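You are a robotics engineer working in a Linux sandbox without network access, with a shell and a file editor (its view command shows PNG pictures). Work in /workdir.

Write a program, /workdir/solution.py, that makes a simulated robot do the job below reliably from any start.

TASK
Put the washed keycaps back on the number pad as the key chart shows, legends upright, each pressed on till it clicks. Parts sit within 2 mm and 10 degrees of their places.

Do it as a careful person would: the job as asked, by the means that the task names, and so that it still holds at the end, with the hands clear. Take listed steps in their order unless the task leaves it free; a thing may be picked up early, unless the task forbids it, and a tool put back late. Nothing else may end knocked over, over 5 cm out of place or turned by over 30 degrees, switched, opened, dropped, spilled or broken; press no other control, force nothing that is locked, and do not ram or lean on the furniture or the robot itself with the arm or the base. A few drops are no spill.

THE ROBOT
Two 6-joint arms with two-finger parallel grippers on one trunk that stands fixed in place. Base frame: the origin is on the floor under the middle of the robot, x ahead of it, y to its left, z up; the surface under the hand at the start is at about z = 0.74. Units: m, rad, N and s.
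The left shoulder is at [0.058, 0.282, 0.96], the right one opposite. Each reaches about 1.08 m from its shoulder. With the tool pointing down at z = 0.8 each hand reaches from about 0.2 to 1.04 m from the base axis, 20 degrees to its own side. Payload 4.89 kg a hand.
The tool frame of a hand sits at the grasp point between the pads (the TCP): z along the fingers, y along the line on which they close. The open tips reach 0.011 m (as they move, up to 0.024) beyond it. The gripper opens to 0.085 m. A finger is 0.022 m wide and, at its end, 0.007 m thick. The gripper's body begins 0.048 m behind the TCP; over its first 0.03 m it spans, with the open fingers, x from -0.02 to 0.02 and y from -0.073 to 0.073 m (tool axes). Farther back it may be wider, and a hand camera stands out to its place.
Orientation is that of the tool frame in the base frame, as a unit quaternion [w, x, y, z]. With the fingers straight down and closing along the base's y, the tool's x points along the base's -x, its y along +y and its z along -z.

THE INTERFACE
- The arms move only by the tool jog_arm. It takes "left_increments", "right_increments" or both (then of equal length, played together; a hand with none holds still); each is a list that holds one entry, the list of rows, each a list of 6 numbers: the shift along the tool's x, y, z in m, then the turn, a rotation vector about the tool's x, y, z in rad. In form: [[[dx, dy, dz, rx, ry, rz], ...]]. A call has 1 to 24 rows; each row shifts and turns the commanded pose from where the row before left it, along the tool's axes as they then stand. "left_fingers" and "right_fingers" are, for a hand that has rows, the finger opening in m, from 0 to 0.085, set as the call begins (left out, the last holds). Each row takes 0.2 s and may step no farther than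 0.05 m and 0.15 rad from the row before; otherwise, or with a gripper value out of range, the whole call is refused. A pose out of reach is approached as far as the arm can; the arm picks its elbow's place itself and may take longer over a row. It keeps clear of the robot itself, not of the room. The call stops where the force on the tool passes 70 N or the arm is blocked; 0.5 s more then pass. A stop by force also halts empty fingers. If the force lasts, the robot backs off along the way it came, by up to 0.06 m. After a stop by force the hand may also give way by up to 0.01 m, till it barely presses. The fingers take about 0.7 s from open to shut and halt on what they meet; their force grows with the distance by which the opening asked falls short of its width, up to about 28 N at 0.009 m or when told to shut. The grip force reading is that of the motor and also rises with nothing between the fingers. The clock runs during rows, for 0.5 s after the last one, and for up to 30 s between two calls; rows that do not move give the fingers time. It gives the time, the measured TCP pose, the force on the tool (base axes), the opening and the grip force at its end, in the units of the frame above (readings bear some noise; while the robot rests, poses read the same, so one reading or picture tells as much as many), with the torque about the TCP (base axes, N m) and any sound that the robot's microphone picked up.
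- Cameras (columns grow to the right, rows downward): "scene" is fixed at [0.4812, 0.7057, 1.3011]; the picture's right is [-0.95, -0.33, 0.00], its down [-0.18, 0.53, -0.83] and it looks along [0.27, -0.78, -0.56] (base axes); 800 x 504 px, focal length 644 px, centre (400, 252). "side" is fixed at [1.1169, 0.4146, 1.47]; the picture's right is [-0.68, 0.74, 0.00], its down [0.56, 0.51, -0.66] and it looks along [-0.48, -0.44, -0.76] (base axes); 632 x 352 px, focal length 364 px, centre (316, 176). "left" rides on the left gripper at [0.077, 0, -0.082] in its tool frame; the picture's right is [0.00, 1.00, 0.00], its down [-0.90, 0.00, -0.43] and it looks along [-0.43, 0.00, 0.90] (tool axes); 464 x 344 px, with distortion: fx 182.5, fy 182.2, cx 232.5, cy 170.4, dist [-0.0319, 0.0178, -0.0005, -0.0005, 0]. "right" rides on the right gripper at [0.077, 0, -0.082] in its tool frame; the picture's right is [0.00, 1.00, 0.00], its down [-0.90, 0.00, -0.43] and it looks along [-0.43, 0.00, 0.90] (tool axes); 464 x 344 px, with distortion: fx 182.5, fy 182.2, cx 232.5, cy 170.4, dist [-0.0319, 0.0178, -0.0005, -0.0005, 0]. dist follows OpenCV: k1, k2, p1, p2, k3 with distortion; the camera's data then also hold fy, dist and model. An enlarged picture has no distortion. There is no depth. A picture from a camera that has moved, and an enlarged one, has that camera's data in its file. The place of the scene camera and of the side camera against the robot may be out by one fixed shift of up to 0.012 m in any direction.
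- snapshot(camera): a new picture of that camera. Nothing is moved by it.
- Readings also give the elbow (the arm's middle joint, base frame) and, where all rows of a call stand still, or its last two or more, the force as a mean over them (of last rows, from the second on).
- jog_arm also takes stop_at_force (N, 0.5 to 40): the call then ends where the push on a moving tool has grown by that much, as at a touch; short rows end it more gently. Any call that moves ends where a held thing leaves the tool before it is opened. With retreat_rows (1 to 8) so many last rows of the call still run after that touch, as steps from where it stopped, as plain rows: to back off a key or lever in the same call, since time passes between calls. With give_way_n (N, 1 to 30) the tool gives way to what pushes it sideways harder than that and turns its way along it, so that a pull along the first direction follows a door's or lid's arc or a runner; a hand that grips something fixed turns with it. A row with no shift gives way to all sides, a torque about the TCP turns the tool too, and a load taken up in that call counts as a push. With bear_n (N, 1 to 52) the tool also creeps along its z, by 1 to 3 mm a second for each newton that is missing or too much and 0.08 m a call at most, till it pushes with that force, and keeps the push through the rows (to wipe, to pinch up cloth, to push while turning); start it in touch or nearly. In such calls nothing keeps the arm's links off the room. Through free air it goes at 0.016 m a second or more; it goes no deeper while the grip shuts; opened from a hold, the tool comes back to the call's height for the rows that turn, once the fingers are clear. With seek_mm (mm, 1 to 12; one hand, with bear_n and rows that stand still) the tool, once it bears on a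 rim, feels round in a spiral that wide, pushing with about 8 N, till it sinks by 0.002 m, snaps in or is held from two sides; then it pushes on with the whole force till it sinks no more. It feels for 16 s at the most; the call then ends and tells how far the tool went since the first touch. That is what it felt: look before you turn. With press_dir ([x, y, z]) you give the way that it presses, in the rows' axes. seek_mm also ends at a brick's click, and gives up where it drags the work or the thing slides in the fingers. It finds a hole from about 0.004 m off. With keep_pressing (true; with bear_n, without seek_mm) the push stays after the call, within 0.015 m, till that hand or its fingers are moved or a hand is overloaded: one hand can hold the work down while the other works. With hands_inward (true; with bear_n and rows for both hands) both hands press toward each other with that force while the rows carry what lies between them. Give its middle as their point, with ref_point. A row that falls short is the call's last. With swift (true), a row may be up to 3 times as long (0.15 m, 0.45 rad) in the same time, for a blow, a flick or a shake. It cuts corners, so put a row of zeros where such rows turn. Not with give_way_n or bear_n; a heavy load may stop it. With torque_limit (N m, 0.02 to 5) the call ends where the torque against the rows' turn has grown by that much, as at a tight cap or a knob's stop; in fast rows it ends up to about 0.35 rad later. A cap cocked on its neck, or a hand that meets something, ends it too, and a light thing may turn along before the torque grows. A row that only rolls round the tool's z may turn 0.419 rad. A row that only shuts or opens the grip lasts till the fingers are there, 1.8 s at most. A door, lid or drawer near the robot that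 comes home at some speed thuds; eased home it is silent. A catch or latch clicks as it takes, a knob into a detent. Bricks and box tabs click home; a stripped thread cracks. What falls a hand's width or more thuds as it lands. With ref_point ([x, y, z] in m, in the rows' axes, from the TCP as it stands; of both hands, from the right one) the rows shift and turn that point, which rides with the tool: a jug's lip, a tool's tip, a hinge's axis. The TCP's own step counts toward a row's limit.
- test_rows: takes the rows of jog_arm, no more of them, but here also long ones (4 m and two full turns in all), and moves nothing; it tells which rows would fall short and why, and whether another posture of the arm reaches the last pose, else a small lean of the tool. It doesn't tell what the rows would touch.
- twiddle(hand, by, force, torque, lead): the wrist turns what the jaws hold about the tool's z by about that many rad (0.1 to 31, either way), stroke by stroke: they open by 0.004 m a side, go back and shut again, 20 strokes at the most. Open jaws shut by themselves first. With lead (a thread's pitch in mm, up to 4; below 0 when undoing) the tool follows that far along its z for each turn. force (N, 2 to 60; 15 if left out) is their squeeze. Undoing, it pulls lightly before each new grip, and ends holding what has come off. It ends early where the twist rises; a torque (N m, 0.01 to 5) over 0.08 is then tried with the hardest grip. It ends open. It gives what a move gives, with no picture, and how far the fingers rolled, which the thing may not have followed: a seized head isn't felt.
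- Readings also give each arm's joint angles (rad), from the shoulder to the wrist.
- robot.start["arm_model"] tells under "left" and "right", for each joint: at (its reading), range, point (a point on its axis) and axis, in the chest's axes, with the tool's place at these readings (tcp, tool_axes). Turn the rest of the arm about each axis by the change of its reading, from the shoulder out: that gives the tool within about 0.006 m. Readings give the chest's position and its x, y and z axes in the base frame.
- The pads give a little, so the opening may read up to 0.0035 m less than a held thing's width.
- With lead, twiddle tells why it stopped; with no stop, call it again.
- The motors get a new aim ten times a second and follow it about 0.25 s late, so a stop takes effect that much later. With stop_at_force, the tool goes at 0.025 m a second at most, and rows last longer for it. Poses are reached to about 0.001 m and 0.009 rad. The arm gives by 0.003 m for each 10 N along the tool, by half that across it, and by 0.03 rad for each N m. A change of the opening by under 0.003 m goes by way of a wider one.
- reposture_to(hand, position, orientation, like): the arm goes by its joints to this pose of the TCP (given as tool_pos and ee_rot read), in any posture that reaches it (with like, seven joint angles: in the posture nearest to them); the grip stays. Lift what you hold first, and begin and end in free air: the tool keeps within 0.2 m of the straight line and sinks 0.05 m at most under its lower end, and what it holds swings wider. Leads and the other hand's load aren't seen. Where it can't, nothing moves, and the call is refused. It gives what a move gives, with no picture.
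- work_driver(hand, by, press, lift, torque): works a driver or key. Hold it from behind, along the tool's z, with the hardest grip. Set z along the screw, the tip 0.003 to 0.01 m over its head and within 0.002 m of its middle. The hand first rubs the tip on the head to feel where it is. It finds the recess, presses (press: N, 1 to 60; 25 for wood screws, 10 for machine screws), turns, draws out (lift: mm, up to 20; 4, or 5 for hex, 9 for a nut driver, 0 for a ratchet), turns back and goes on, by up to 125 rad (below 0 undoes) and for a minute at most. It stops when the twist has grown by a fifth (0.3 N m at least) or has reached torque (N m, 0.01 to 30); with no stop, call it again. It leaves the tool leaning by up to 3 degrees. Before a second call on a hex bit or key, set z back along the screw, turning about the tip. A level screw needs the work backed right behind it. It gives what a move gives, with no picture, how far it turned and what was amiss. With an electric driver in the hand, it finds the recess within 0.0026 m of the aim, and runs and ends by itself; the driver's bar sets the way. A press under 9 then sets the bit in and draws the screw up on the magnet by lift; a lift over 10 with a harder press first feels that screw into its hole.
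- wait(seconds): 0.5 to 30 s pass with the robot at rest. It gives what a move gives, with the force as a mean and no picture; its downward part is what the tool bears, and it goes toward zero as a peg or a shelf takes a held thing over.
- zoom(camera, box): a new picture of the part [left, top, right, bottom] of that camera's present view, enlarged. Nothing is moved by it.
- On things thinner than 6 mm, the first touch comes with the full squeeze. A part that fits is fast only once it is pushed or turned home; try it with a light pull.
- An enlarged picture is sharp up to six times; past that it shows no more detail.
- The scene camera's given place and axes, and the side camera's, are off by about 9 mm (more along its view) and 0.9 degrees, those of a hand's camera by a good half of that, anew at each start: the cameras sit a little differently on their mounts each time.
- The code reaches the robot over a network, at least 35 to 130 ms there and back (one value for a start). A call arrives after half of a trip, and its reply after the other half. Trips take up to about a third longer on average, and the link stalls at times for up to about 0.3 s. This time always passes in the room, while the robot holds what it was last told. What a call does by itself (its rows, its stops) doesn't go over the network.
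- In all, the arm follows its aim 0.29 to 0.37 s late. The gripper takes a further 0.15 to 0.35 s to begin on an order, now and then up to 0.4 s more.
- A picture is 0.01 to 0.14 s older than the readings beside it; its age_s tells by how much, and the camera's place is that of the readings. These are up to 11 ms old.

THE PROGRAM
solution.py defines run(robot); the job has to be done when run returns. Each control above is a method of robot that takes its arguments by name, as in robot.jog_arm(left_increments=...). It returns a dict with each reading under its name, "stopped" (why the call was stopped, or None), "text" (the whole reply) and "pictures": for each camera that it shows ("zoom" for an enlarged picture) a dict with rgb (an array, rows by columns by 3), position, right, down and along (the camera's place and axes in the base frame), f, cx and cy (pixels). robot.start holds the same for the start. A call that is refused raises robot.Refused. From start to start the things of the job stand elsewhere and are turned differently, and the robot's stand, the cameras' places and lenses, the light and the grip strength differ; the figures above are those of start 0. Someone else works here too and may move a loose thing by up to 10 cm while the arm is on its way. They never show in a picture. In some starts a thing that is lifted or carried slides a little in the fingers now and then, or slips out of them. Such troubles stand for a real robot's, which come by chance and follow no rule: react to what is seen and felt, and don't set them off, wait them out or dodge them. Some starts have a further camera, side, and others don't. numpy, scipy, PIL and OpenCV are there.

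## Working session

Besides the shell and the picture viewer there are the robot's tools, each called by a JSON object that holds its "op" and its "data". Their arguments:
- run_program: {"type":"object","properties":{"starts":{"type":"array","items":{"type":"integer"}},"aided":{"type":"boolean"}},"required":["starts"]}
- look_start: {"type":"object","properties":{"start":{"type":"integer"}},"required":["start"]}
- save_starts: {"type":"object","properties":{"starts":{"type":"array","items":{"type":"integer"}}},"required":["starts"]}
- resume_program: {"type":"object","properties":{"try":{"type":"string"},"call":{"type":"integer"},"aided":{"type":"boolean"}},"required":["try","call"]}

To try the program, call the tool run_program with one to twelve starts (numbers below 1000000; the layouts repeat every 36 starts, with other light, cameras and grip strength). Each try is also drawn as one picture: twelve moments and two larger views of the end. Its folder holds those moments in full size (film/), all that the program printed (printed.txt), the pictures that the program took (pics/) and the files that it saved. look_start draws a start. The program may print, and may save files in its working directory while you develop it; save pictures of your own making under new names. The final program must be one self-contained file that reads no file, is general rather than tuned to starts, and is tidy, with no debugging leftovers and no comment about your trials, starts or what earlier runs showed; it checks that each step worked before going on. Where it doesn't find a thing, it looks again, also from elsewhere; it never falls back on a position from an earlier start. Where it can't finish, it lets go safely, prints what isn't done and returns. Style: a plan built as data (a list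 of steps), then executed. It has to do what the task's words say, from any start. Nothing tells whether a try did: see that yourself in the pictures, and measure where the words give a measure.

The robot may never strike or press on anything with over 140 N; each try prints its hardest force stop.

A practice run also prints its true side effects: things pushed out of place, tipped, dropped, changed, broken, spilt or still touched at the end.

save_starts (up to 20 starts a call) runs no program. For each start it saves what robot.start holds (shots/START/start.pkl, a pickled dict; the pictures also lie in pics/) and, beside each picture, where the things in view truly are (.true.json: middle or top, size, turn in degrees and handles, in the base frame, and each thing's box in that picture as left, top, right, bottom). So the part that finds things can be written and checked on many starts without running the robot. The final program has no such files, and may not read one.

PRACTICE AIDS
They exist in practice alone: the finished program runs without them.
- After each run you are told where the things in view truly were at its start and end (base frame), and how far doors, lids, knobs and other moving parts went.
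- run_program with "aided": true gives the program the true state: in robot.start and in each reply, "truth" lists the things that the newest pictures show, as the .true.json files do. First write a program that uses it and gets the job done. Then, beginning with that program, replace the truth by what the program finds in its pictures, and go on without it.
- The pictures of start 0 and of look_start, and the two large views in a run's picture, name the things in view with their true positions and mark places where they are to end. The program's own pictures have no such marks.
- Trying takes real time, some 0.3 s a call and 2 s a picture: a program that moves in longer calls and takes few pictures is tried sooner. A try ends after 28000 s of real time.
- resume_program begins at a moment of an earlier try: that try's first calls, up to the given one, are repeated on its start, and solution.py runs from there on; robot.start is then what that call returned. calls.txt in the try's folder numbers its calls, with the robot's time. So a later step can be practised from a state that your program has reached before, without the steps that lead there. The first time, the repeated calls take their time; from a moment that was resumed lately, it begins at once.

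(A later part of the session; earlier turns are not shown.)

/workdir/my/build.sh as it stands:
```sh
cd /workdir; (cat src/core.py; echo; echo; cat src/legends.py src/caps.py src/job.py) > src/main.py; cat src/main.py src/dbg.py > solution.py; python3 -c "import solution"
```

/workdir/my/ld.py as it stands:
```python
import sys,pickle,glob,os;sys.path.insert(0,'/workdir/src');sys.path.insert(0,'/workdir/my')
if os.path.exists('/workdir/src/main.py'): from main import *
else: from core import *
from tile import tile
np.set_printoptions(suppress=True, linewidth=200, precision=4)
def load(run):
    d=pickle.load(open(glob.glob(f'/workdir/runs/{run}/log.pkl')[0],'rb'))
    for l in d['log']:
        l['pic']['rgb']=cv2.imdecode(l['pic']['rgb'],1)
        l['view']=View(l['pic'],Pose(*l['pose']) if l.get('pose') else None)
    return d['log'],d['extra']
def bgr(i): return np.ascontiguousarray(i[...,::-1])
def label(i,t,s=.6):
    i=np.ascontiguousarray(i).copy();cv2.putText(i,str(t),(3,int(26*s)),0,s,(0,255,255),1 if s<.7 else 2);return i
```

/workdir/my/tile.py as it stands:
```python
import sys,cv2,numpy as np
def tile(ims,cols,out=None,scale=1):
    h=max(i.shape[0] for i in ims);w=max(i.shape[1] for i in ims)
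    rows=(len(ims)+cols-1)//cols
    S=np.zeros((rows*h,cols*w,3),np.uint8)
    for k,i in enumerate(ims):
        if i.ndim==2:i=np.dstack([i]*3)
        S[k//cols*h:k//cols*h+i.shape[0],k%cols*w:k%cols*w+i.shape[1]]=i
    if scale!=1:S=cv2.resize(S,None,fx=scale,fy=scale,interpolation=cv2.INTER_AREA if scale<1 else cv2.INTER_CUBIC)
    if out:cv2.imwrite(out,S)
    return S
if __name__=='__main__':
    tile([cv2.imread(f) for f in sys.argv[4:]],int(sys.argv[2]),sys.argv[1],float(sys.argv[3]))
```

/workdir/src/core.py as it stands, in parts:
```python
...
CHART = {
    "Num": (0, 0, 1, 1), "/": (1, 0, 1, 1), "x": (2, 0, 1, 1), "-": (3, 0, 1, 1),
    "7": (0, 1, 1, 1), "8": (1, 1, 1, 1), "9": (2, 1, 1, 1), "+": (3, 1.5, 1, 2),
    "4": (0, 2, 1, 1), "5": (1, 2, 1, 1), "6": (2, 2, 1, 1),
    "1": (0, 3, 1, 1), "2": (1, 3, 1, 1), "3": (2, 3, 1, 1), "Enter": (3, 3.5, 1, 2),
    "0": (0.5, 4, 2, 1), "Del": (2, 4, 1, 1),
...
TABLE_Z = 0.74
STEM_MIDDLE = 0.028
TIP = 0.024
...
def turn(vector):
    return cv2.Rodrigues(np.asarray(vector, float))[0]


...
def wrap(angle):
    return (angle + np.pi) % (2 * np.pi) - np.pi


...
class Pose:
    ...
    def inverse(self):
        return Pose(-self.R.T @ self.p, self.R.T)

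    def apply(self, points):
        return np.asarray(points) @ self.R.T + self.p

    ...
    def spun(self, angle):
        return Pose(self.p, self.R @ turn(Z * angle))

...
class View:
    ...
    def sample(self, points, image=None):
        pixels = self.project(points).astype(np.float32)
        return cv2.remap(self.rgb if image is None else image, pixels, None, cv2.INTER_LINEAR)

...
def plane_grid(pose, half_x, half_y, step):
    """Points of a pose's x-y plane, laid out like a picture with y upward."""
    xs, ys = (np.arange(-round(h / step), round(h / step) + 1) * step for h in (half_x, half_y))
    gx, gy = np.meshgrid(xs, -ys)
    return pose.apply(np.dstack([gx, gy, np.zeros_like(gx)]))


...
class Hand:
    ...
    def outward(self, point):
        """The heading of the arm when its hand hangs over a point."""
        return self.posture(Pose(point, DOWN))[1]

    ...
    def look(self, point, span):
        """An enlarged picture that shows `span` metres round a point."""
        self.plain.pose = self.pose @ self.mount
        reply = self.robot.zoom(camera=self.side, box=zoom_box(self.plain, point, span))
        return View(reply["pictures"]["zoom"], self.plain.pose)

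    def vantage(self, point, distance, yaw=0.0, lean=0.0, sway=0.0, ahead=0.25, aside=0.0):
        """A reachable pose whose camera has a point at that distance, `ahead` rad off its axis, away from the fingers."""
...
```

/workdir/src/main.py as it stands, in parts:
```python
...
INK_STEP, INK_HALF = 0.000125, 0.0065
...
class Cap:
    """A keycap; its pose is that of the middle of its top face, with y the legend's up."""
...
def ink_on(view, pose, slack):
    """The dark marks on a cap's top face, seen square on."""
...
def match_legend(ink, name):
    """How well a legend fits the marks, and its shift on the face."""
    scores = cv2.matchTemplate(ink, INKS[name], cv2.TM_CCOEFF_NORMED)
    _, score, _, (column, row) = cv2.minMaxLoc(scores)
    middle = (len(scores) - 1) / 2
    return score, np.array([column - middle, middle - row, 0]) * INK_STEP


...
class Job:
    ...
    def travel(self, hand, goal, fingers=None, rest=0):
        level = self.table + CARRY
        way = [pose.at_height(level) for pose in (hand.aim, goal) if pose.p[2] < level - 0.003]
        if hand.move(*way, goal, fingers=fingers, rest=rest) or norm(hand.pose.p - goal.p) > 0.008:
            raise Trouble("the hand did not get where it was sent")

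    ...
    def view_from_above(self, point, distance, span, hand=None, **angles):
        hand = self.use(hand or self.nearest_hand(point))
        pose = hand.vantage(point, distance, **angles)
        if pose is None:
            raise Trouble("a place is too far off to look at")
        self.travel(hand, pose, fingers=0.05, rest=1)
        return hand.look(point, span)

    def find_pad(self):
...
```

```bash
cd /workdir && cat > my/tops2.py <<'EOF'
from ld import *
STEP=0.00005
def edges(view,pose,half):
    """shift, yaw and half sizes of the top face from its edges"""
    grey=np.float32(view.rgb[...,:2].mean(-1))
    out=[];sl=[]
    for k in range(4):
        h,w=(half[1],half[0]) if k%2==0 else half
        g=plane_grid(pose.spun(k*np.pi/2)@Pose(Y*h,np.eye(3)),w-0.002,0.0012,STEP)
        im=view.sample(g,grey)
        res=[]
        for part in (im[:,:im.shape[1]//2],im[:,im.shape[1]//2:]):
            pr=part.mean(1)[::-1]   # inside -> outside
            d=-np.gradient(pr)
            i=np.flatnonzero((d[1:-1]>=d[2:])&(d[1:-1]>=d[:-2])&(d[1:-1]>0.4*d.max()))
            i=i[0]+1 if len(i) else len(d)//2
            j=np.arange(max(i-5,0),min(i+6,len(d))); wt=np.clip(d[j]-0.4*d[i],0,None)
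            res.append((j@wt/max(wt.sum(),1e-9)-24)*STEP)
        out.append(np.mean(res)); sl.append((res[1]-res[0])/(w-0.002))
    return np.array(out),np.median(sl)
ims=[];tops=[]
for run in sys.argv[1:]:
    L,ex=load(run)
    for l in L:
        name=l['tag']
        if not name: continue
        t=l['truth'][name]; v=l['view']
        pose=Pose(np.array(t['centre'])+Z*0.006,turn(Z*np.radians(t['yaw'])))
        s,sh=match_legend(ink_on(v,pose,0.003),name); pose=Pose(pose.apply(sh),pose.R)
        p0=pose
        half=Cap(CHART[name][2:],pose).half-0.0015
        for _ in range(2):
            e,a=edges(v,pose,half)
            pose=Pose(pose.apply([(e[3]-e[1])/2,(e[0]-e[2])/2,0]),pose.R).spun(a)
        ink=ink_on(v,pose,0); w=np.clip(ink/ink.max()-0.25,0,0.5); yy,xx=np.mgrid[:len(w),:len(w)]-(len(w)-1)/2
        c=np.array([(w*xx).sum(),-(w*yy).sum()])/w.sum()*INK_STEP*1e3
        ob=(pose.inverse().apply(v.pose.p)); 
        if name in '/08x+': print(run,name,'%.2f'%s,'edges',(e*1e3).round(2),'centroid',c.round(3),'cam',(ob*1e3).round())
        tops.append((name,v,pose,e))
        if name in '/0': ims.append(label(bgr(v.sample(plane_grid(pose,0.011,0.011,0.00007))),run[-2:]+name))
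cv2.imwrite('my/v2.png',tile(ims[:12],6)); pickle.dump(tops,open('my/tops2.pkl','wb'))
EOF
python3 my/tops2.py 012_start1 012_start3 012_start4 012_start8 | sort -k2,2
```

```text
012_start1 + 1.00 edges [-0.1  -0.29 -0.09 -0.3 ] centroid [0.082 0.57 ] cam [ -0. -14. 159.]
012_start3 + 0.99 edges [-0.19 -0.23 -0.19 -0.23] centroid [0.004 0.329] cam [ -2.  -1. 160.]
012_start4 + 0.99 edges [ 0.09 -0.27  0.09 -0.27] centroid [-0.1    0.501] cam [ -0.   1. 160.]
012_start8 + 0.99 edges [ 0.08  0.26  0.06 -0.24] centroid [0.292 0.598] cam [ -1.   0. 161.]
012_start1 / 0.99 edges [-0.12 -0.12 -0.12 -0.12] centroid [-0.008  0.003] cam [-17. -13. 157.]
012_start1 / 0.99 edges [-0.13 -0.11 -0.13 -0.12] centroid [0.029 0.045] cam [-26. -23. 158.]
012_start3 / 0.99 edges [-0.22 -0.27 -0.21 -0.27] centroid [-0.124  0.038] cam [  2.  -3. 159.]
012_start3 / 0.99 edges [-0.23 -0.25 -0.23 -0.26] centroid [-0.12  -0.005] cam [ -1.   1. 159.]
012_start4 / 0.99 edges [ 0.21 -0.24  0.21 -0.25] centroid [-0.082  0.41 ] cam [ -1.   2. 160.]
012_start4 / 0.99 edges [-0.22 -0.24 -0.23 -0.25] centroid [-0.097 -0.047] cam [  2.   2. 160.]
012_start8 / 0.99 edges [-0.25 -0.19 -0.25 -0.19] centroid [-0.027  0.106] cam [  1.  -1. 160.]
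012_start8 / 0.99 edges [-0.25 -0.2  -0.24 -0.2 ] centroid [-0.027  0.097] cam [  2.   1. 160.]
012_start1 0 1.00 edges [-0.09 -0.11 -0.09 -0.12] centroid [-0.116  0.017] cam [ 11. -13. 161.]
012_start1 0 1.00 edges [-0.22 -0.11 -0.22 -0.11] centroid [-0.08   0.126] cam [  4.  -8. 159.]
012_start3 0 1.00 edges [-0.14 -0.06 -0.14 -0.06] centroid [-0.111 -0.005] cam [  3.  -2. 160.]
012_start3 0 1.00 edges [-0.19 -0.19 -0.18 -0.19] centroid [-0.271 -0.033] cam [ -2.   0. 160.]
012_start4 0 1.00 edges [-0.16 -0.05 -0.16 -0.04] centroid [-0.08   0.011] cam [ -0.   1. 160.]
012_start4 0 1.00 edges [-0.18  0.12 -0.18  0.12] centroid [-0.102  0.024] cam [ -0.  -2. 160.]
012_start8 0 0.99 edges [-0.15  0.11 -0.15  0.11] centroid [-0.087  0.012] cam [ -0.   2. 160.]
012_start8 0 0.99 edges [-0.17  0.1  -0.17  0.1 ] centroid [-0.044 -0.002] cam [ -1.   2. 160.]
012_start1 8 0.99 edges [-0.18  0.16 -0.18  0.15] centroid [-0.462 -0.086] cam [ -3.   3. 156.]
012_start3 8 0.99 edges [-0.17  0.02 -0.16  0.02] centroid [ 0.288 -0.047] cam [  0.  -2. 161.]
012_start4 8 1.00 edges [-0.19 -0.23 -0.19 -0.23] centroid [ 0.043 -0.037] cam [ -1.  -2. 160.]
012_start8 8 1.00 edges [-0.14 -0.12 -0.13 -0.12] centroid [-0.153 -0.03 ] cam [ 39.   2. 156.]
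012_start1 x 0.99 edges [-0.21 -0.26 -0.21 -0.26] centroid [-0.089  0.519] cam [  0.   1. 160.]
012_start3 x 0.99 edges [-0.23 -0.22 -0.23 -0.22] centroid [0.061 0.44 ] cam [ -2.  -2. 160.]
012_start4 x 0.99 edges [-0.25 -0.27 -0.25 -0.28] centroid [-0.137  0.603] cam [  6.  -4. 160.]
012_start8 x 0.99 edges [-0.1  -0.13 -0.1  -0.13] centroid [-0.306  0.503] cam [ 74.  16. 140.]
```

View /workdir/my/v2.png

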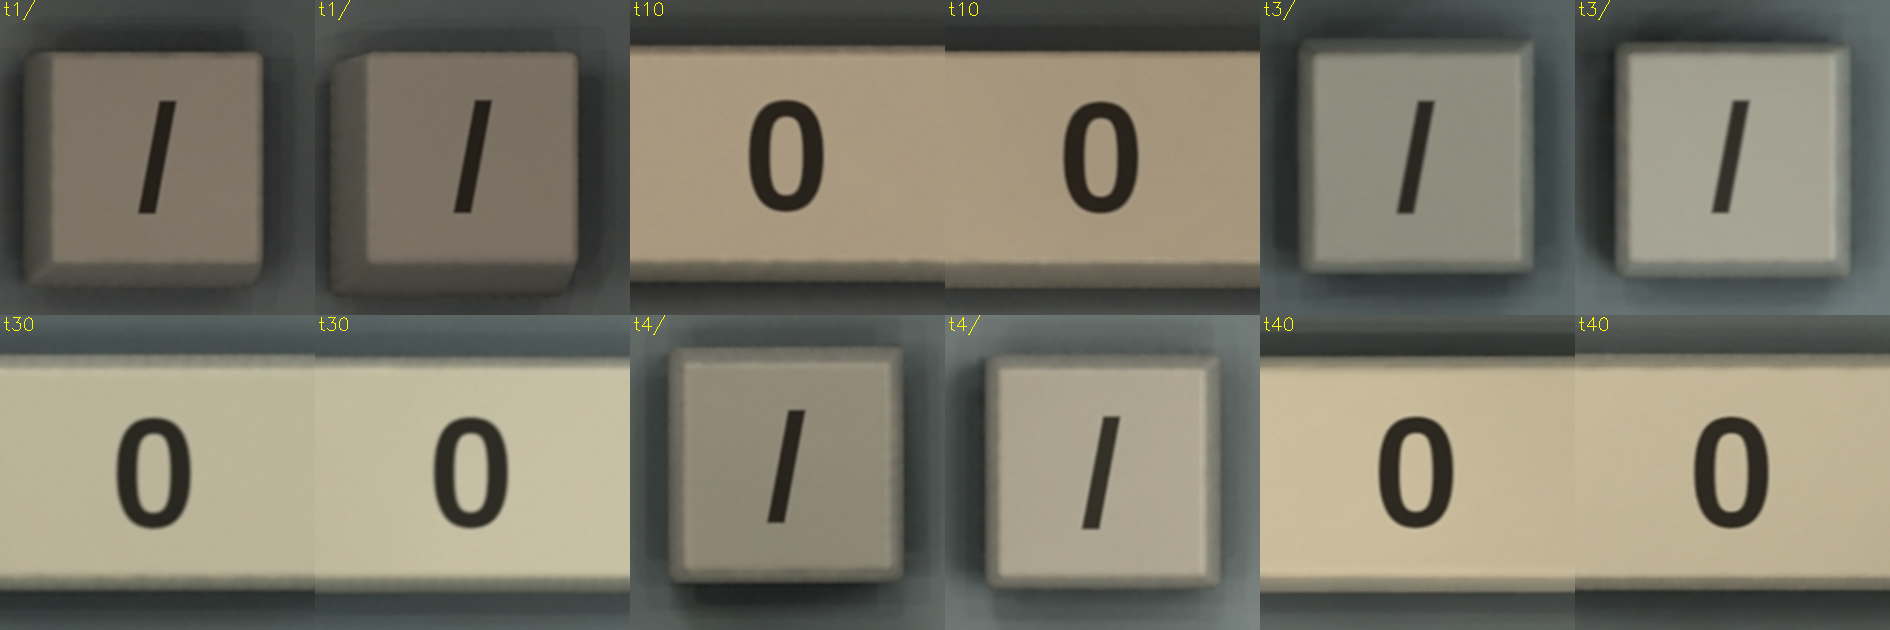

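```bash
cd /workdir && sed -i 's/^STEM_MIDDLE = 0.028/STEM_MIDDLE = 0.0275/' src/core.py && cat > src/exp5.py <<'EOF'


def _run(robot):
    job = Job(robot)
    job.find_pad()
    hand = job.active
    job.view_from_above(job.pad.p, 0.4, 1.0, hand)
    for name in '/0x+':
        t = SPY.truth.get(name)
        if not t: continue
        top = np.array(t['centre']) + Z * 0.006
        yaws = sorted(wrap(np.radians(t['yaw'] + 45 + 90 * k) - hand.outward(top)) for k in range(4))
        for yaw in (yaws if name in '/0' else yaws[::2] if -yaws[0] < yaws[3] else yaws[1::2]):
            pose = hand.vantage(top, 0.172, yaw=np.clip(yaw, -2.75, 2.75), ahead=0)
            if pose is None: continue
            SPY.tag = name
            job.travel(hand, pose, fingers=0.05, rest=1)
            hand.look(top, 0.045 if name in '0+' else 0.03)
    print(time.strftime('%H:%M:%S'))
EOF
sh my/build.sh; cat src/main.py src/dbg.py src/exp5.py > solution.py
```

```text
(no output)
```

{"op": "run_program", "data": {"starts": [1,2,5,6,7,9], "aided": true}}

```text
start 1: the program ran to its end; ended at 101 s after 56 calls; force stops 0; side effects: none; picture: runs/013_start1/film.png
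truly, at the start (base frame, m): num lock keycap middle [0.752, -0.023, 0.746], turned -153.0 degrees; divide keycap middle [0.924, 0.017, 0.746], turned -56.0 degrees; times keycap middle [0.746, -0.074, 0.746], turned 158.0 degrees; minus keycap middle [0.956, 0.189, 0.746], turned -144.0 degrees; one keycap middle [0.797, -0.051, 0.746], turned -50.0 degrees; two keycap middle [0.756, 0.205, 0.746], turned 161.0 degrees; three keycap middle [0.706, 0.058, 0.746], turned 136.0 degrees; four keycap middle [0.654, -0.06, 0.746], turned 48.0 degrees; five keycap middle [0.721, 0.017, 0.746], turned -9.0 degrees; six keycap middle [0.734, 0.144, 0.746], turned 128.0 degrees; seven keycap middle [0.667, 0.047, 0.746], turned 91.0 degrees; eight keycap middle [0.637, -0.008, 0.746], turned 115.0 degrees; nine keycap middle [0.931, -0.058, 0.746], turned 53.0 degrees; plus keycap middle [0.856, -0.077, 0.746], turned -105.0 degrees; enter keycap middle [0.856, 0.172, 0.746], turned 152.0 degrees; zero keycap middle [0.868, -0.002, 0.746], turned -150.0 degrees
truly, at the end (base frame, m): num lock keycap middle [0.752, -0.023, 0.746], turned -153.0 degrees; divide keycap middle [0.924, 0.017, 0.746], turned -56.0 degrees; times keycap middle [0.746, -0.074, 0.746], turned 158.0 degrees; minus keycap middle [0.956, 0.189, 0.746], turned -144.0 degrees; one keycap middle [0.797, -0.051, 0.746], turned -50.0 degrees; two keycap middle [0.756, 0.205, 0.746], turned 161.0 degrees; three keycap middle [0.706, 0.058, 0.746], turned 136.0 degrees; four keycap middle [0.654, -0.06, 0.746], turned 48.0 degrees; five keycap middle [0.721, 0.017, 0.746], turned -9.0 degrees; six keycap middle [0.734, 0.144, 0.746], turned 128.0 degrees; seven keycap middle [0.667, 0.047, 0.746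], turned 91.0 degrees; eight keycap middle [0.637, -0.008, 0.746], turned 115.0 degrees; nine keycap middle [0.931, -0.058, 0.746], turned 53.0 degrees; plus keycap middle [0.856, -0.077, 0.746], turned -105.0 degrees; enter keycap middle [0.856, 0.172, 0.746], turned 152.0 degrees; zero keycap middle [0.868, -0.002, 0.746], turned -150.0 degrees
CAL left 10 [ 0.0018 -0.0061 -0.001 ] [0.82   0.09   0.7401] -0.0001 0.23 [-0.0108  0.0343]
14:51:02
real 113 cpu 2

start 2: the program ran to its end; ended at 100 s after 51 calls; force stops 0; side effects: none; picture: runs/013_start2/film.png
truly, at the start (base frame, m): num lock keycap middle [0.712, 0.004, 0.746], turned 43.0 degrees; divide keycap middle [0.843, 0.212, 0.746], turned 158.0 degrees; times keycap middle [0.913, 0.016, 0.746], turned 16.0 degrees; minus keycap middle [0.66, -0.036, 0.746], turned -80.0 degrees; one keycap middle [0.669, 0.147, 0.746], turned 42.0 degrees; two keycap middle [0.868, -0.13, 0.746], turned 31.0 degrees; three keycap middle [0.855, 0.271, 0.746], turned -108.0 degrees; four keycap middle [0.715, -0.206, 0.746], turned 171.0 degrees; five keycap middle [0.669, 0.23, 0.746], turned 68.0 degrees; six keycap middle [0.905, 0.176, 0.746], turned 17.0 degrees; seven keycap middle [0.87, -0.063, 0.746], turned -98.0 degrees; eight keycap middle [0.779, -0.094, 0.746], turned 157.0 degrees; nine keycap middle [0.935, -0.055, 0.746], turned -177.0 degrees; plus keycap middle [0.748, 0.119, 0.746], turned 91.0 degrees; enter keycap middle [0.776, 0.202, 0.746], turned -17.0 degrees; zero keycap middle [0.676, -0.111, 0.746], turned 135.0 degrees
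truly, at the end (base frame, m): num lock keycap middle [0.712, 0.004, 0.746], turned 43.0 degrees; divide keycap middle [0.843, 0.212, 0.746], turned 158.0 degrees; times keycap middle [0.913, 0.016, 0.746], turned 16.0 degrees; minus keycap middle [0.66, -0.036, 0.746], turned -80.0 degrees; one keycap middle [0.669, 0.147, 0.746], turned 42.0 degrees; two keycap middle [0.868, -0.13, 0.746], turned 31.0 degrees; three keycap middle [0.855, 0.271, 0.746], turned -108.0 degrees; four keycap middle [0.715, -0.206, 0.746], turned 171.0 degrees; five keycap middle [0.669, 0.23, 0.746], turned 68.0 degrees; six keycap middle [0.905, 0.176, 0.746], turned 17.0 degrees; seven keycap middle [0.87, -0.063, 0.746], turned -98.0 degrees; eight keycap middle [0.779, -0.094, 0.746], turned 157.0 degrees; nine keycap middle [0.935, -0.055, 0.746], turned -177.0 degrees; plus keycap middle [0.748, 0.119, 0.746], turned 91.0 degrees; enter keycap middle [0.776, 0.202, 0.746], turned -17.0 degrees; zero keycap middle [0.676, -0.111, 0.746], turned 135.0 degrees
CAL left 10 [0.0016 0.0009 0.0093] [0.8201 0.04   0.7399] 0.0009 0.24 [-0.0745  0.0366]
14:51:21
real 107 cpu 1

start 5: the program ran to its end; ended at 100 s after 50 calls; force stops 0; side effects: none; picture: runs/013_start5/film.png
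truly, at the start (base frame, m): num lock keycap middle [0.857, -0.25, 0.746], turned 76.0 degrees; divide keycap middle [0.923, 0.099, 0.746], turned -69.0 degrees; times keycap middle [0.819, 0.152, 0.746], turned 117.0 degrees; minus keycap middle [0.69, 0.001, 0.746], turned -86.0 degrees; one keycap middle [0.872, -0.053, 0.746], turned 47.0 degrees; two keycap middle [0.79, -0.126, 0.746], turned -102.0 degrees; three keycap middle [0.633, 0.204, 0.746], turned -25.0 degrees; four keycap middle [0.969, 0.19, 0.746], turned -30.0 degrees; five keycap middle [0.911, -0.234, 0.746], turned -35.0 degrees; six keycap middle [0.682, 0.199, 0.746], turned 5.0 degrees; seven keycap middle [0.871, 0.148, 0.746], turned 150.0 degrees; eight keycap middle [0.794, -0.041, 0.746], turned 105.0 degrees; nine keycap middle [0.667, -0.09, 0.746], turned 41.0 degrees; plus keycap middle [0.745, -0.052, 0.746], turned 52.0 degrees; enter keycap middle [0.837, 0.244, 0.746], turned -49.0 degrees; zero keycap middle [0.651, 0.047, 0.746], turned -171.0 degrees
truly, at the end (base frame, m): num lock keycap middle [0.857, -0.25, 0.746], turned 76.0 degrees; divide keycap middle [0.923, 0.099, 0.746], turned -69.0 degrees; times keycap middle [0.819, 0.152, 0.746], turned 117.0 degrees; minus keycap middle [0.69, 0.001, 0.746], turned -86.0 degrees; one keycap middle [0.872, -0.053, 0.746], turned 47.0 degrees; two keycap middle [0.79, -0.126, 0.746], turned -102.0 degrees; three keycap middle [0.633, 0.204, 0.746], turned -25.0 degrees; four keycap middle [0.969, 0.19, 0.746], turned -30.0 degrees; five keycap middle [0.911, -0.234, 0.746], turned -35.0 degrees; six keycap middle [0.682, 0.199, 0.746], turned 5.0 degrees; seven keycap middle [0.871, 0.148, 0.746], turned 150.0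 degrees; eight keycap middle [0.794, -0.041, 0.746], turned 105.0 degrees; nine keycap middle [0.667, -0.09, 0.746], turned 41.0 degrees; plus keycap middle [0.745, -0.052, 0.746], turned 52.0 degrees; enter keycap middle [0.837, 0.244, 0.746], turned -49.0 degrees; zero keycap middle [0.651, 0.047, 0.746], turned -171.0 degrees
CAL left 10 [-0.0021  0.0011  0.009 ] [0.8199 0.0401 0.7401] 0.0006 0.21 [-0.0262  0.0359]
14:50:58
real 107 cpu 1

start 6: the program ran to its end; ended at 106 s after 52 calls; force stops 0; side effects: none; picture: runs/013_start6/film.png
truly, at the start (base frame, m): num lock keycap middle [0.853, 0.18, 0.746], turned -54.0 degrees; divide keycap middle [0.921, 0.113, 0.746], turned 153.0 degrees; times keycap middle [0.643, -0.134, 0.746], turned -30.0 degrees; minus keycap middle [0.641, 0.087, 0.746], turned -75.0 degrees; one keycap middle [0.713, -0.005, 0.746], turned -153.0 degrees; two keycap middle [0.759, -0.096, 0.746], turned 163.0 degrees; three keycap middle [0.738, 0.048, 0.746], turned 149.0 degrees; four keycap middle [0.703, 0.239, 0.746], turned -113.0 degrees; five keycap middle [0.861, -0.096, 0.746], turned 103.0 degrees; six keycap middle [0.67, 0.007, 0.746], turned 134.0 degrees; seven keycap middle [0.712, -0.216, 0.746], turned -91.0 degrees; eight keycap middle [0.718, -0.066, 0.746], turned 161.0 degrees; nine keycap middle [0.768, 0.123, 0.746], turned -89.0 degrees; plus keycap middle [0.813, -0.103, 0.746], turned -135.0 degrees; enter keycap middle [0.652, 0.153, 0.746], turned 157.0 degrees; zero keycap middle [0.913, -0.109, 0.746], turned -147.0 degrees
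truly, at the end (base frame, m): num lock keycap middle [0.853, 0.18, 0.746], turned -54.0 degrees; divide keycap middle [0.921, 0.113, 0.746], turned 153.0 degrees; times keycap middle [0.643, -0.134, 0.746], turned -30.0 degrees; minus keycap middle [0.641, 0.087, 0.746], turned -75.0 degrees; one keycap middle [0.713, -0.005, 0.746], turned -153.0 degrees; two keycap middle [0.759, -0.096, 0.746], turned 163.0 degrees; three keycap middle [0.738, 0.048, 0.746], turned 149.0 degrees; four keycap middle [0.703, 0.239, 0.746], turned -113.0 degrees; five keycap middle [0.861, -0.096, 0.746], turned 103.0 degrees; six keycap middle [0.67, 0.007, 0.746], turned 134.0 degrees; seven keycap middle [0.712, -0.216, 0.746], turned -91.0 degrees; eight keycap middle [0.718, -0.066, 0.746], turned 161.0 degrees; nine keycap middle [0.768, 0.123, 0.746], turned -89.0 degrees; plus keycap middle [0.813, -0.103, 0.746], turned -135.0 degrees; enter keycap middle [0.652, 0.153, 0.746], turned 157.0 degrees; zero keycap middle [0.913, -0.109, 0.746], turned -147.0 degrees
CAL left 10 [ 0.0016  0.0037 -0.0111] [0.8199 0.0401 0.7398] -0.0006 0.25 [-0.165   0.0539]
14:51:27
real 112 cpu 1

start 7: the program ran to its end; ended at 103 s after 52 calls; force stops 0; side effects: none; picture: runs/013_start7/film.png
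truly, at the start (base frame, m): num lock keycap middle [0.805, -0.199, 0.746], turned 61.0 degrees; divide keycap middle [0.989, 0.081, 0.746], turned 12.0 degrees; times keycap middle [0.936, -0.178, 0.746], turned -131.0 degrees; minus keycap middle [0.728, 0.022, 0.746], turned -98.0 degrees; one keycap middle [0.75, 0.071, 0.746], turned 173.0 degrees; two keycap middle [0.783, -0.067, 0.746], turned 109.0 degrees; three keycap middle [0.779, 0.232, 0.746], turned 128.0 degrees; four keycap middle [0.978, -0.018, 0.746], turned -43.0 degrees; five keycap middle [0.801, -0.109, 0.746], turned -169.0 degrees; six keycap middle [0.788, 0.081, 0.746], turned 119.0 degrees; seven keycap middle [0.89, 0.117, 0.746], turned -14.0 degrees; eight keycap middle [0.681, -0.057, 0.746], turned -3.0 degrees; nine keycap middle [0.814, 0.17, 0.746], turned -70.0 degrees; plus keycap middle [0.844, 0.245, 0.746], turned -155.0 degrees; enter keycap middle [0.917, 0.201, 0.746], turned -177.0 degrees; zero keycap middle [0.873, -0.122, 0.746], turned -148.0 degrees
truly, at the end (base frame, m): num lock keycap middle [0.805, -0.199, 0.746], turned 61.0 degrees; divide keycap middle [0.989, 0.081, 0.746], turned 12.0 degrees; times keycap middle [0.936, -0.178, 0.746], turned -131.0 degrees; minus keycap middle [0.728, 0.022, 0.746], turned -98.0 degrees; one keycap middle [0.75, 0.071, 0.746], turned 173.0 degrees; two keycap middle [0.783, -0.067, 0.746], turned 109.0 degrees; three keycap middle [0.779, 0.232, 0.746], turned 128.0 degrees; four keycap middle [0.978, -0.018, 0.746], turned -43.0 degrees; five keycap middle [0.801, -0.109, 0.746], turned -169.0 degrees; six keycap middle [0.788, 0.081, 0.746], turned 119.0 degrees; seven keycap middle [0.89, 0.117, 0.746],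 turned -14.0 degrees; eight keycap middle [0.681, -0.057, 0.746], turned -3.0 degrees; nine keycap middle [0.814, 0.17, 0.746], turned -70.0 degrees; plus keycap middle [0.844, 0.245, 0.746], turned -155.0 degrees; enter keycap middle [0.917, 0.201, 0.746], turned -177.0 degrees; zero keycap middle [0.873, -0.122, 0.746], turned -148.0 degrees
CAL left 10 [0.0007 0.0006 0.0025] [0.8699 0.04   0.7401] -0.0006 0.34 [0.0178 0.0372]
14:51:01
real 111 cpu 1

start 9: the program ran to its end; ended at 98 s after 50 calls; force stops 0; side effects: none; picture: runs/013_start9/film.png
truly, at the start (base frame, m): num lock keycap middle [0.684, 0.044, 0.746], turned -74.0 degrees; divide keycap middle [0.823, 0.116, 0.746], turned -108.0 degrees; times keycap middle [0.732, 0.002, 0.746], turned -138.0 degrees; minus keycap middle [0.774, 0.259, 0.746], turned 90.0 degrees; one keycap middle [0.915, 0.014, 0.746], turned 144.0 degrees; two keycap middle [0.821, -0.122, 0.746], turned 53.0 degrees; three keycap middle [0.696, 0.291, 0.746], turned 9.0 degrees; four keycap middle [0.72, 0.184, 0.746], turned 52.0 degrees; five keycap middle [0.839, -0.167, 0.746], turned 137.0 degrees; six keycap middle [0.701, 0.094, 0.746], turned -173.0 degrees; seven keycap middle [0.852, 0.211, 0.746], turned 59.0 degrees; eight keycap middle [0.892, 0.19, 0.746], turned -151.0 degrees; nine keycap middle [0.679, -0.165, 0.746], turned -112.0 degrees; plus keycap middle [0.624, -0.079, 0.746], turned 44.0 degrees; enter keycap middle [0.665, 0.176, 0.746], turned 28.0 degrees; zero keycap middle [0.706, -0.103, 0.746], turned -2.0 degrees
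truly, at the end (base frame, m): num lock keycap middle [0.684, 0.044, 0.746], turned -74.0 degrees; divide keycap middle [0.823, 0.116, 0.746], turned -108.0 degrees; times keycap middle [0.732, 0.002, 0.746], turned -138.0 degrees; minus keycap middle [0.774, 0.259, 0.746], turned 90.0 degrees; one keycap middle [0.915, 0.014, 0.746], turned 144.0 degrees; two keycap middle [0.821, -0.122, 0.746], turned 53.0 degrees; three keycap middle [0.696, 0.291, 0.746], turned 9.0 degrees; four keycap middle [0.72, 0.184, 0.746], turned 52.0 degrees; five keycap middle [0.839, -0.167, 0.746], turned 137.0 degrees; six keycap middle [0.701, 0.094, 0.746], turned -173.0 degrees; seven keycap middle [0.852, 0.211, 0.746], turned 59.0 degrees; eight keycap middle [0.892, 0.19, 0.746], turned -151.0 degrees; nine keycap middle [0.679, -0.165, 0.746], turned -112.0 degrees; plus keycap middle [0.624, -0.079, 0.746], turned 44.0 degrees; enter keycap middle [0.665, 0.176, 0.746], turned 28.0 degrees; zero keycap middle [0.706, -0.103, 0.746], turned -2.0 degrees
CAL left 10 [0.0084 0.0012 0.0012] [0.82   0.04   0.7399] 0.0003 0.28 [0.0474 0.021 ]
14:50:56
real 105 cpu 1
```

```bash
cd /workdir && cat > my/tops3.py <<'EOF'
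from ld import *
STEP=0.00005
def margins(view,cap):
    ink=ink_on(view,cap.pose,0); w=np.clip(ink/ink.max()-0.25,0,0.5)
    pose=Pose(np.average(plane_grid(cap.pose,INK_HALF,INK_HALF,INK_STEP).reshape(-1,3),0,w.ravel()),cap.pose.R)
    out={}
    for k in range(4):
        side=pose.spun(k*np.pi/2); along,out_to=np.roll(cap.half-0.0015,k)
        cam=side.inverse().apply(view.pose.p); ang=np.arctan2(out_to-cam[1],cam[2])
        if ang<0.15: continue
        pr=view.sample(plane_grid(side@Pose(Y*out_to,np.eye(3)),0.005,0.0008,STEP),np.float32(view.rgb)).mean(1)
        d=np.clip(np.diff(pr[:,:2].mean(1)),0,None); wt=np.clip(d-0.3*d.max(),0,None)
        out[k]=(round((15.5-np.arange(32)@wt/wt.sum())*STEP*1e3,3),round(ang,2),round(d.sum()))
    return out
ims=[];D={}
for run in sys.argv[1:]:
    L,ex=load(run)
    for l in L:
        name=l['tag']
        if not name: continue
        t=l['truth'][name]; v=l['view']
        pose=Pose(np.array(t['centre'])+Z*0.006,turn(Z*np.radians(t['yaw'])))
        s,sh=match_legend(ink_on(v,pose,0.003),name); pose=Pose(pose.apply(sh),pose.R)
        for k,m in margins(v,Cap(CHART[name][2:],pose,name)).items(): D.setdefault((name,run[4:]),{}).setdefault(k,[]).append(m)
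        if name in '/': ims.append(label(bgr(v.sample(plane_grid(pose,0.013,0.013,0.00012))),run[-2:]+name))
for key in sorted(D):
    d=D[key]
    m={k:np.mean([x[0]-0.35*np.tan((np.pi/2-x[1])/2) for x in d[k]]) if k in d else np.nan for k in range(4)}
    print(key,'off %.3f %.3f'%((m[1]-m[3])/2,(m[2]-m[0])/2),' | '.join(' '.join('%.2f@%.2f/%d'%x for x in d.get(k,[])) for k in range(4)))
cv2.imwrite('my/v2.png',tile(ims,8))
EOF
python3 my/tops3.py 013_start{1,2,5,6,7,9}
```

```text
('+', 'start1') off -0.013 0.533 -0.76@0.56/6 | -0.27@0.37/54 | 0.36@0.33/58 | -0.25@0.38/59
('+', 'start2') off -0.049 0.520 -0.77@0.43/11 | -0.32@0.37/83 | 0.27@0.42/91 | -0.22@0.36/85
('+', 'start5') off -0.040 0.484 -0.76@0.44/14 | -0.32@0.35/59 | 0.21@0.42/63 | -0.24@0.36/69
('+', 'start6') off -0.035 0.520 -0.75@0.48/8 | -0.30@0.37/76 | 0.32@0.38/68 | -0.23@0.35/41
('+', 'start7') off -0.051 0.523 -0.74@0.42/20 | -0.32@0.36/85 | 0.31@0.41/71 | -0.22@0.36/72
('+', 'start9') off -0.024 0.514 -0.75@0.43/21 | -0.29@0.37/68 | 0.28@0.41/80 | -0.24@0.36/74
('/', 'start1') off 0.053 0.057 -0.39@0.53/55 -0.35@0.45/69 | -0.20@0.27/66 | -0.24@0.35/63 -0.19@0.29/50 | -0.36@0.48/45 -0.38@0.54/53
('/', 'start2') off -0.026 0.038 -0.33@0.37/65 -0.33@0.37/72 | -0.34@0.37/88 -0.32@0.37/81 | -0.25@0.37/77 -0.26@0.37/73 | -0.27@0.37/68 -0.27@0.37/74
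('/', 'start5') off 0.006 0.067 -0.39@0.42/65 -0.35@0.40/67 | -0.29@0.35/67 -0.32@0.38/63 | -0.23@0.32/67 -0.18@0.28/68 | -0.33@0.40/65 -0.33@0.40/67
('/', 'start6') off -0.054 0.020 -0.33@0.37/56 -0.32@0.35/52 | -0.40@0.42/53 -0.34@0.41/38 | -0.28@0.39/45 -0.30@0.38/49 | -0.27@0.36/56 -0.22@0.32/50
('/', 'start7') off 0.074 -0.035 -0.23@0.30/75 -0.20@0.26/96 | -0.16@0.15/60 | -0.34@0.45/56 -0.35@0.54/64 | -0.46@0.65/64 -0.39@0.57/60
('/', 'start9') off -0.003 0.039 -0.35@0.37/94 -0.32@0.37/85 | -0.30@0.36/72 -0.30@0.37/61 | -0.26@0.36/72 -0.25@0.37/61 | -0.31@0.37/72 -0.29@0.37/90
('0', 'start1') off -0.127 0.049 -0.30@0.41/77 -0.30@0.42/88 | -0.43@0.46/82 -0.42@0.44/88 | -0.13@0.25/93 -0.22@0.34/87 | -0.20@0.50/88 -0.14@0.40/76
('0', 'start2') off -0.115 0.020 -0.29@0.36/130 -0.29@0.37/102 | -0.41@0.41/111 -0.43@0.42/124 | -0.26@0.36/135 -0.25@0.37/117 | -0.20@0.42/135 -0.18@0.42/120
('0', 'start5') off -0.125 0.026 -0.30@0.38/106 -0.31@0.36/109 | -0.46@0.43/101 -0.43@0.41/102 | -0.26@0.37/97 -0.26@0.40/109 | -0.21@0.41/96 -0.17@0.39/94
('0', 'start6') off -0.185 nan -0.41@0.64/68 -0.47@0.69/95 | -0.55@0.67/85 -0.51@0.57/68 |  | -0.10@0.30/115 -0.06@0.27/86
('0', 'start7') off -0.162 0.104 -0.38@0.56/107 -0.41@0.60/114 | -0.51@0.58/107 -0.48@0.53/102 | -0.08@0.17/118 | -0.10@0.32/118 -0.13@0.32/114
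('0', 'start9') off -0.093 0.025 -0.29@0.37/99 -0.29@0.40/98 | -0.39@0.42/102 -0.40@0.40/94 | -0.23@0.37/102 -0.24@0.36/102 | -0.20@0.41/101 -0.21@0.41/102
('x', 'start1') off -0.028 0.486 -0.74@0.38/22 | -0.33@0.37/51 | 0.23@0.37/48 | -0.27@0.37/60
('x', 'start2') off 0.024 0.474 -0.71@0.30/77 | -0.23@0.29/79 | 0.21@0.41/66 | -0.33@0.48/69
('x', 'start5') off -0.034 0.471 -0.74@0.37/28 | -0.35@0.38/64 | 0.20@0.36/72 | -0.28@0.38/71
('x', 'start6') off 0.013 0.472 -0.74@0.38/14 | -0.33@0.38/54 | 0.20@0.38/52 | -0.34@0.35/56
('x', 'start7') off -0.049 nan -0.78@0.87/1 -0.69@0.26/36 | -0.41@0.49/72 |  | -0.28@0.35/53
('x', 'start9') off -0.030 0.487 -0.74@0.37/25 | -0.33@0.36/74 | 0.23@0.37/69 | -0.27@0.37/64
```

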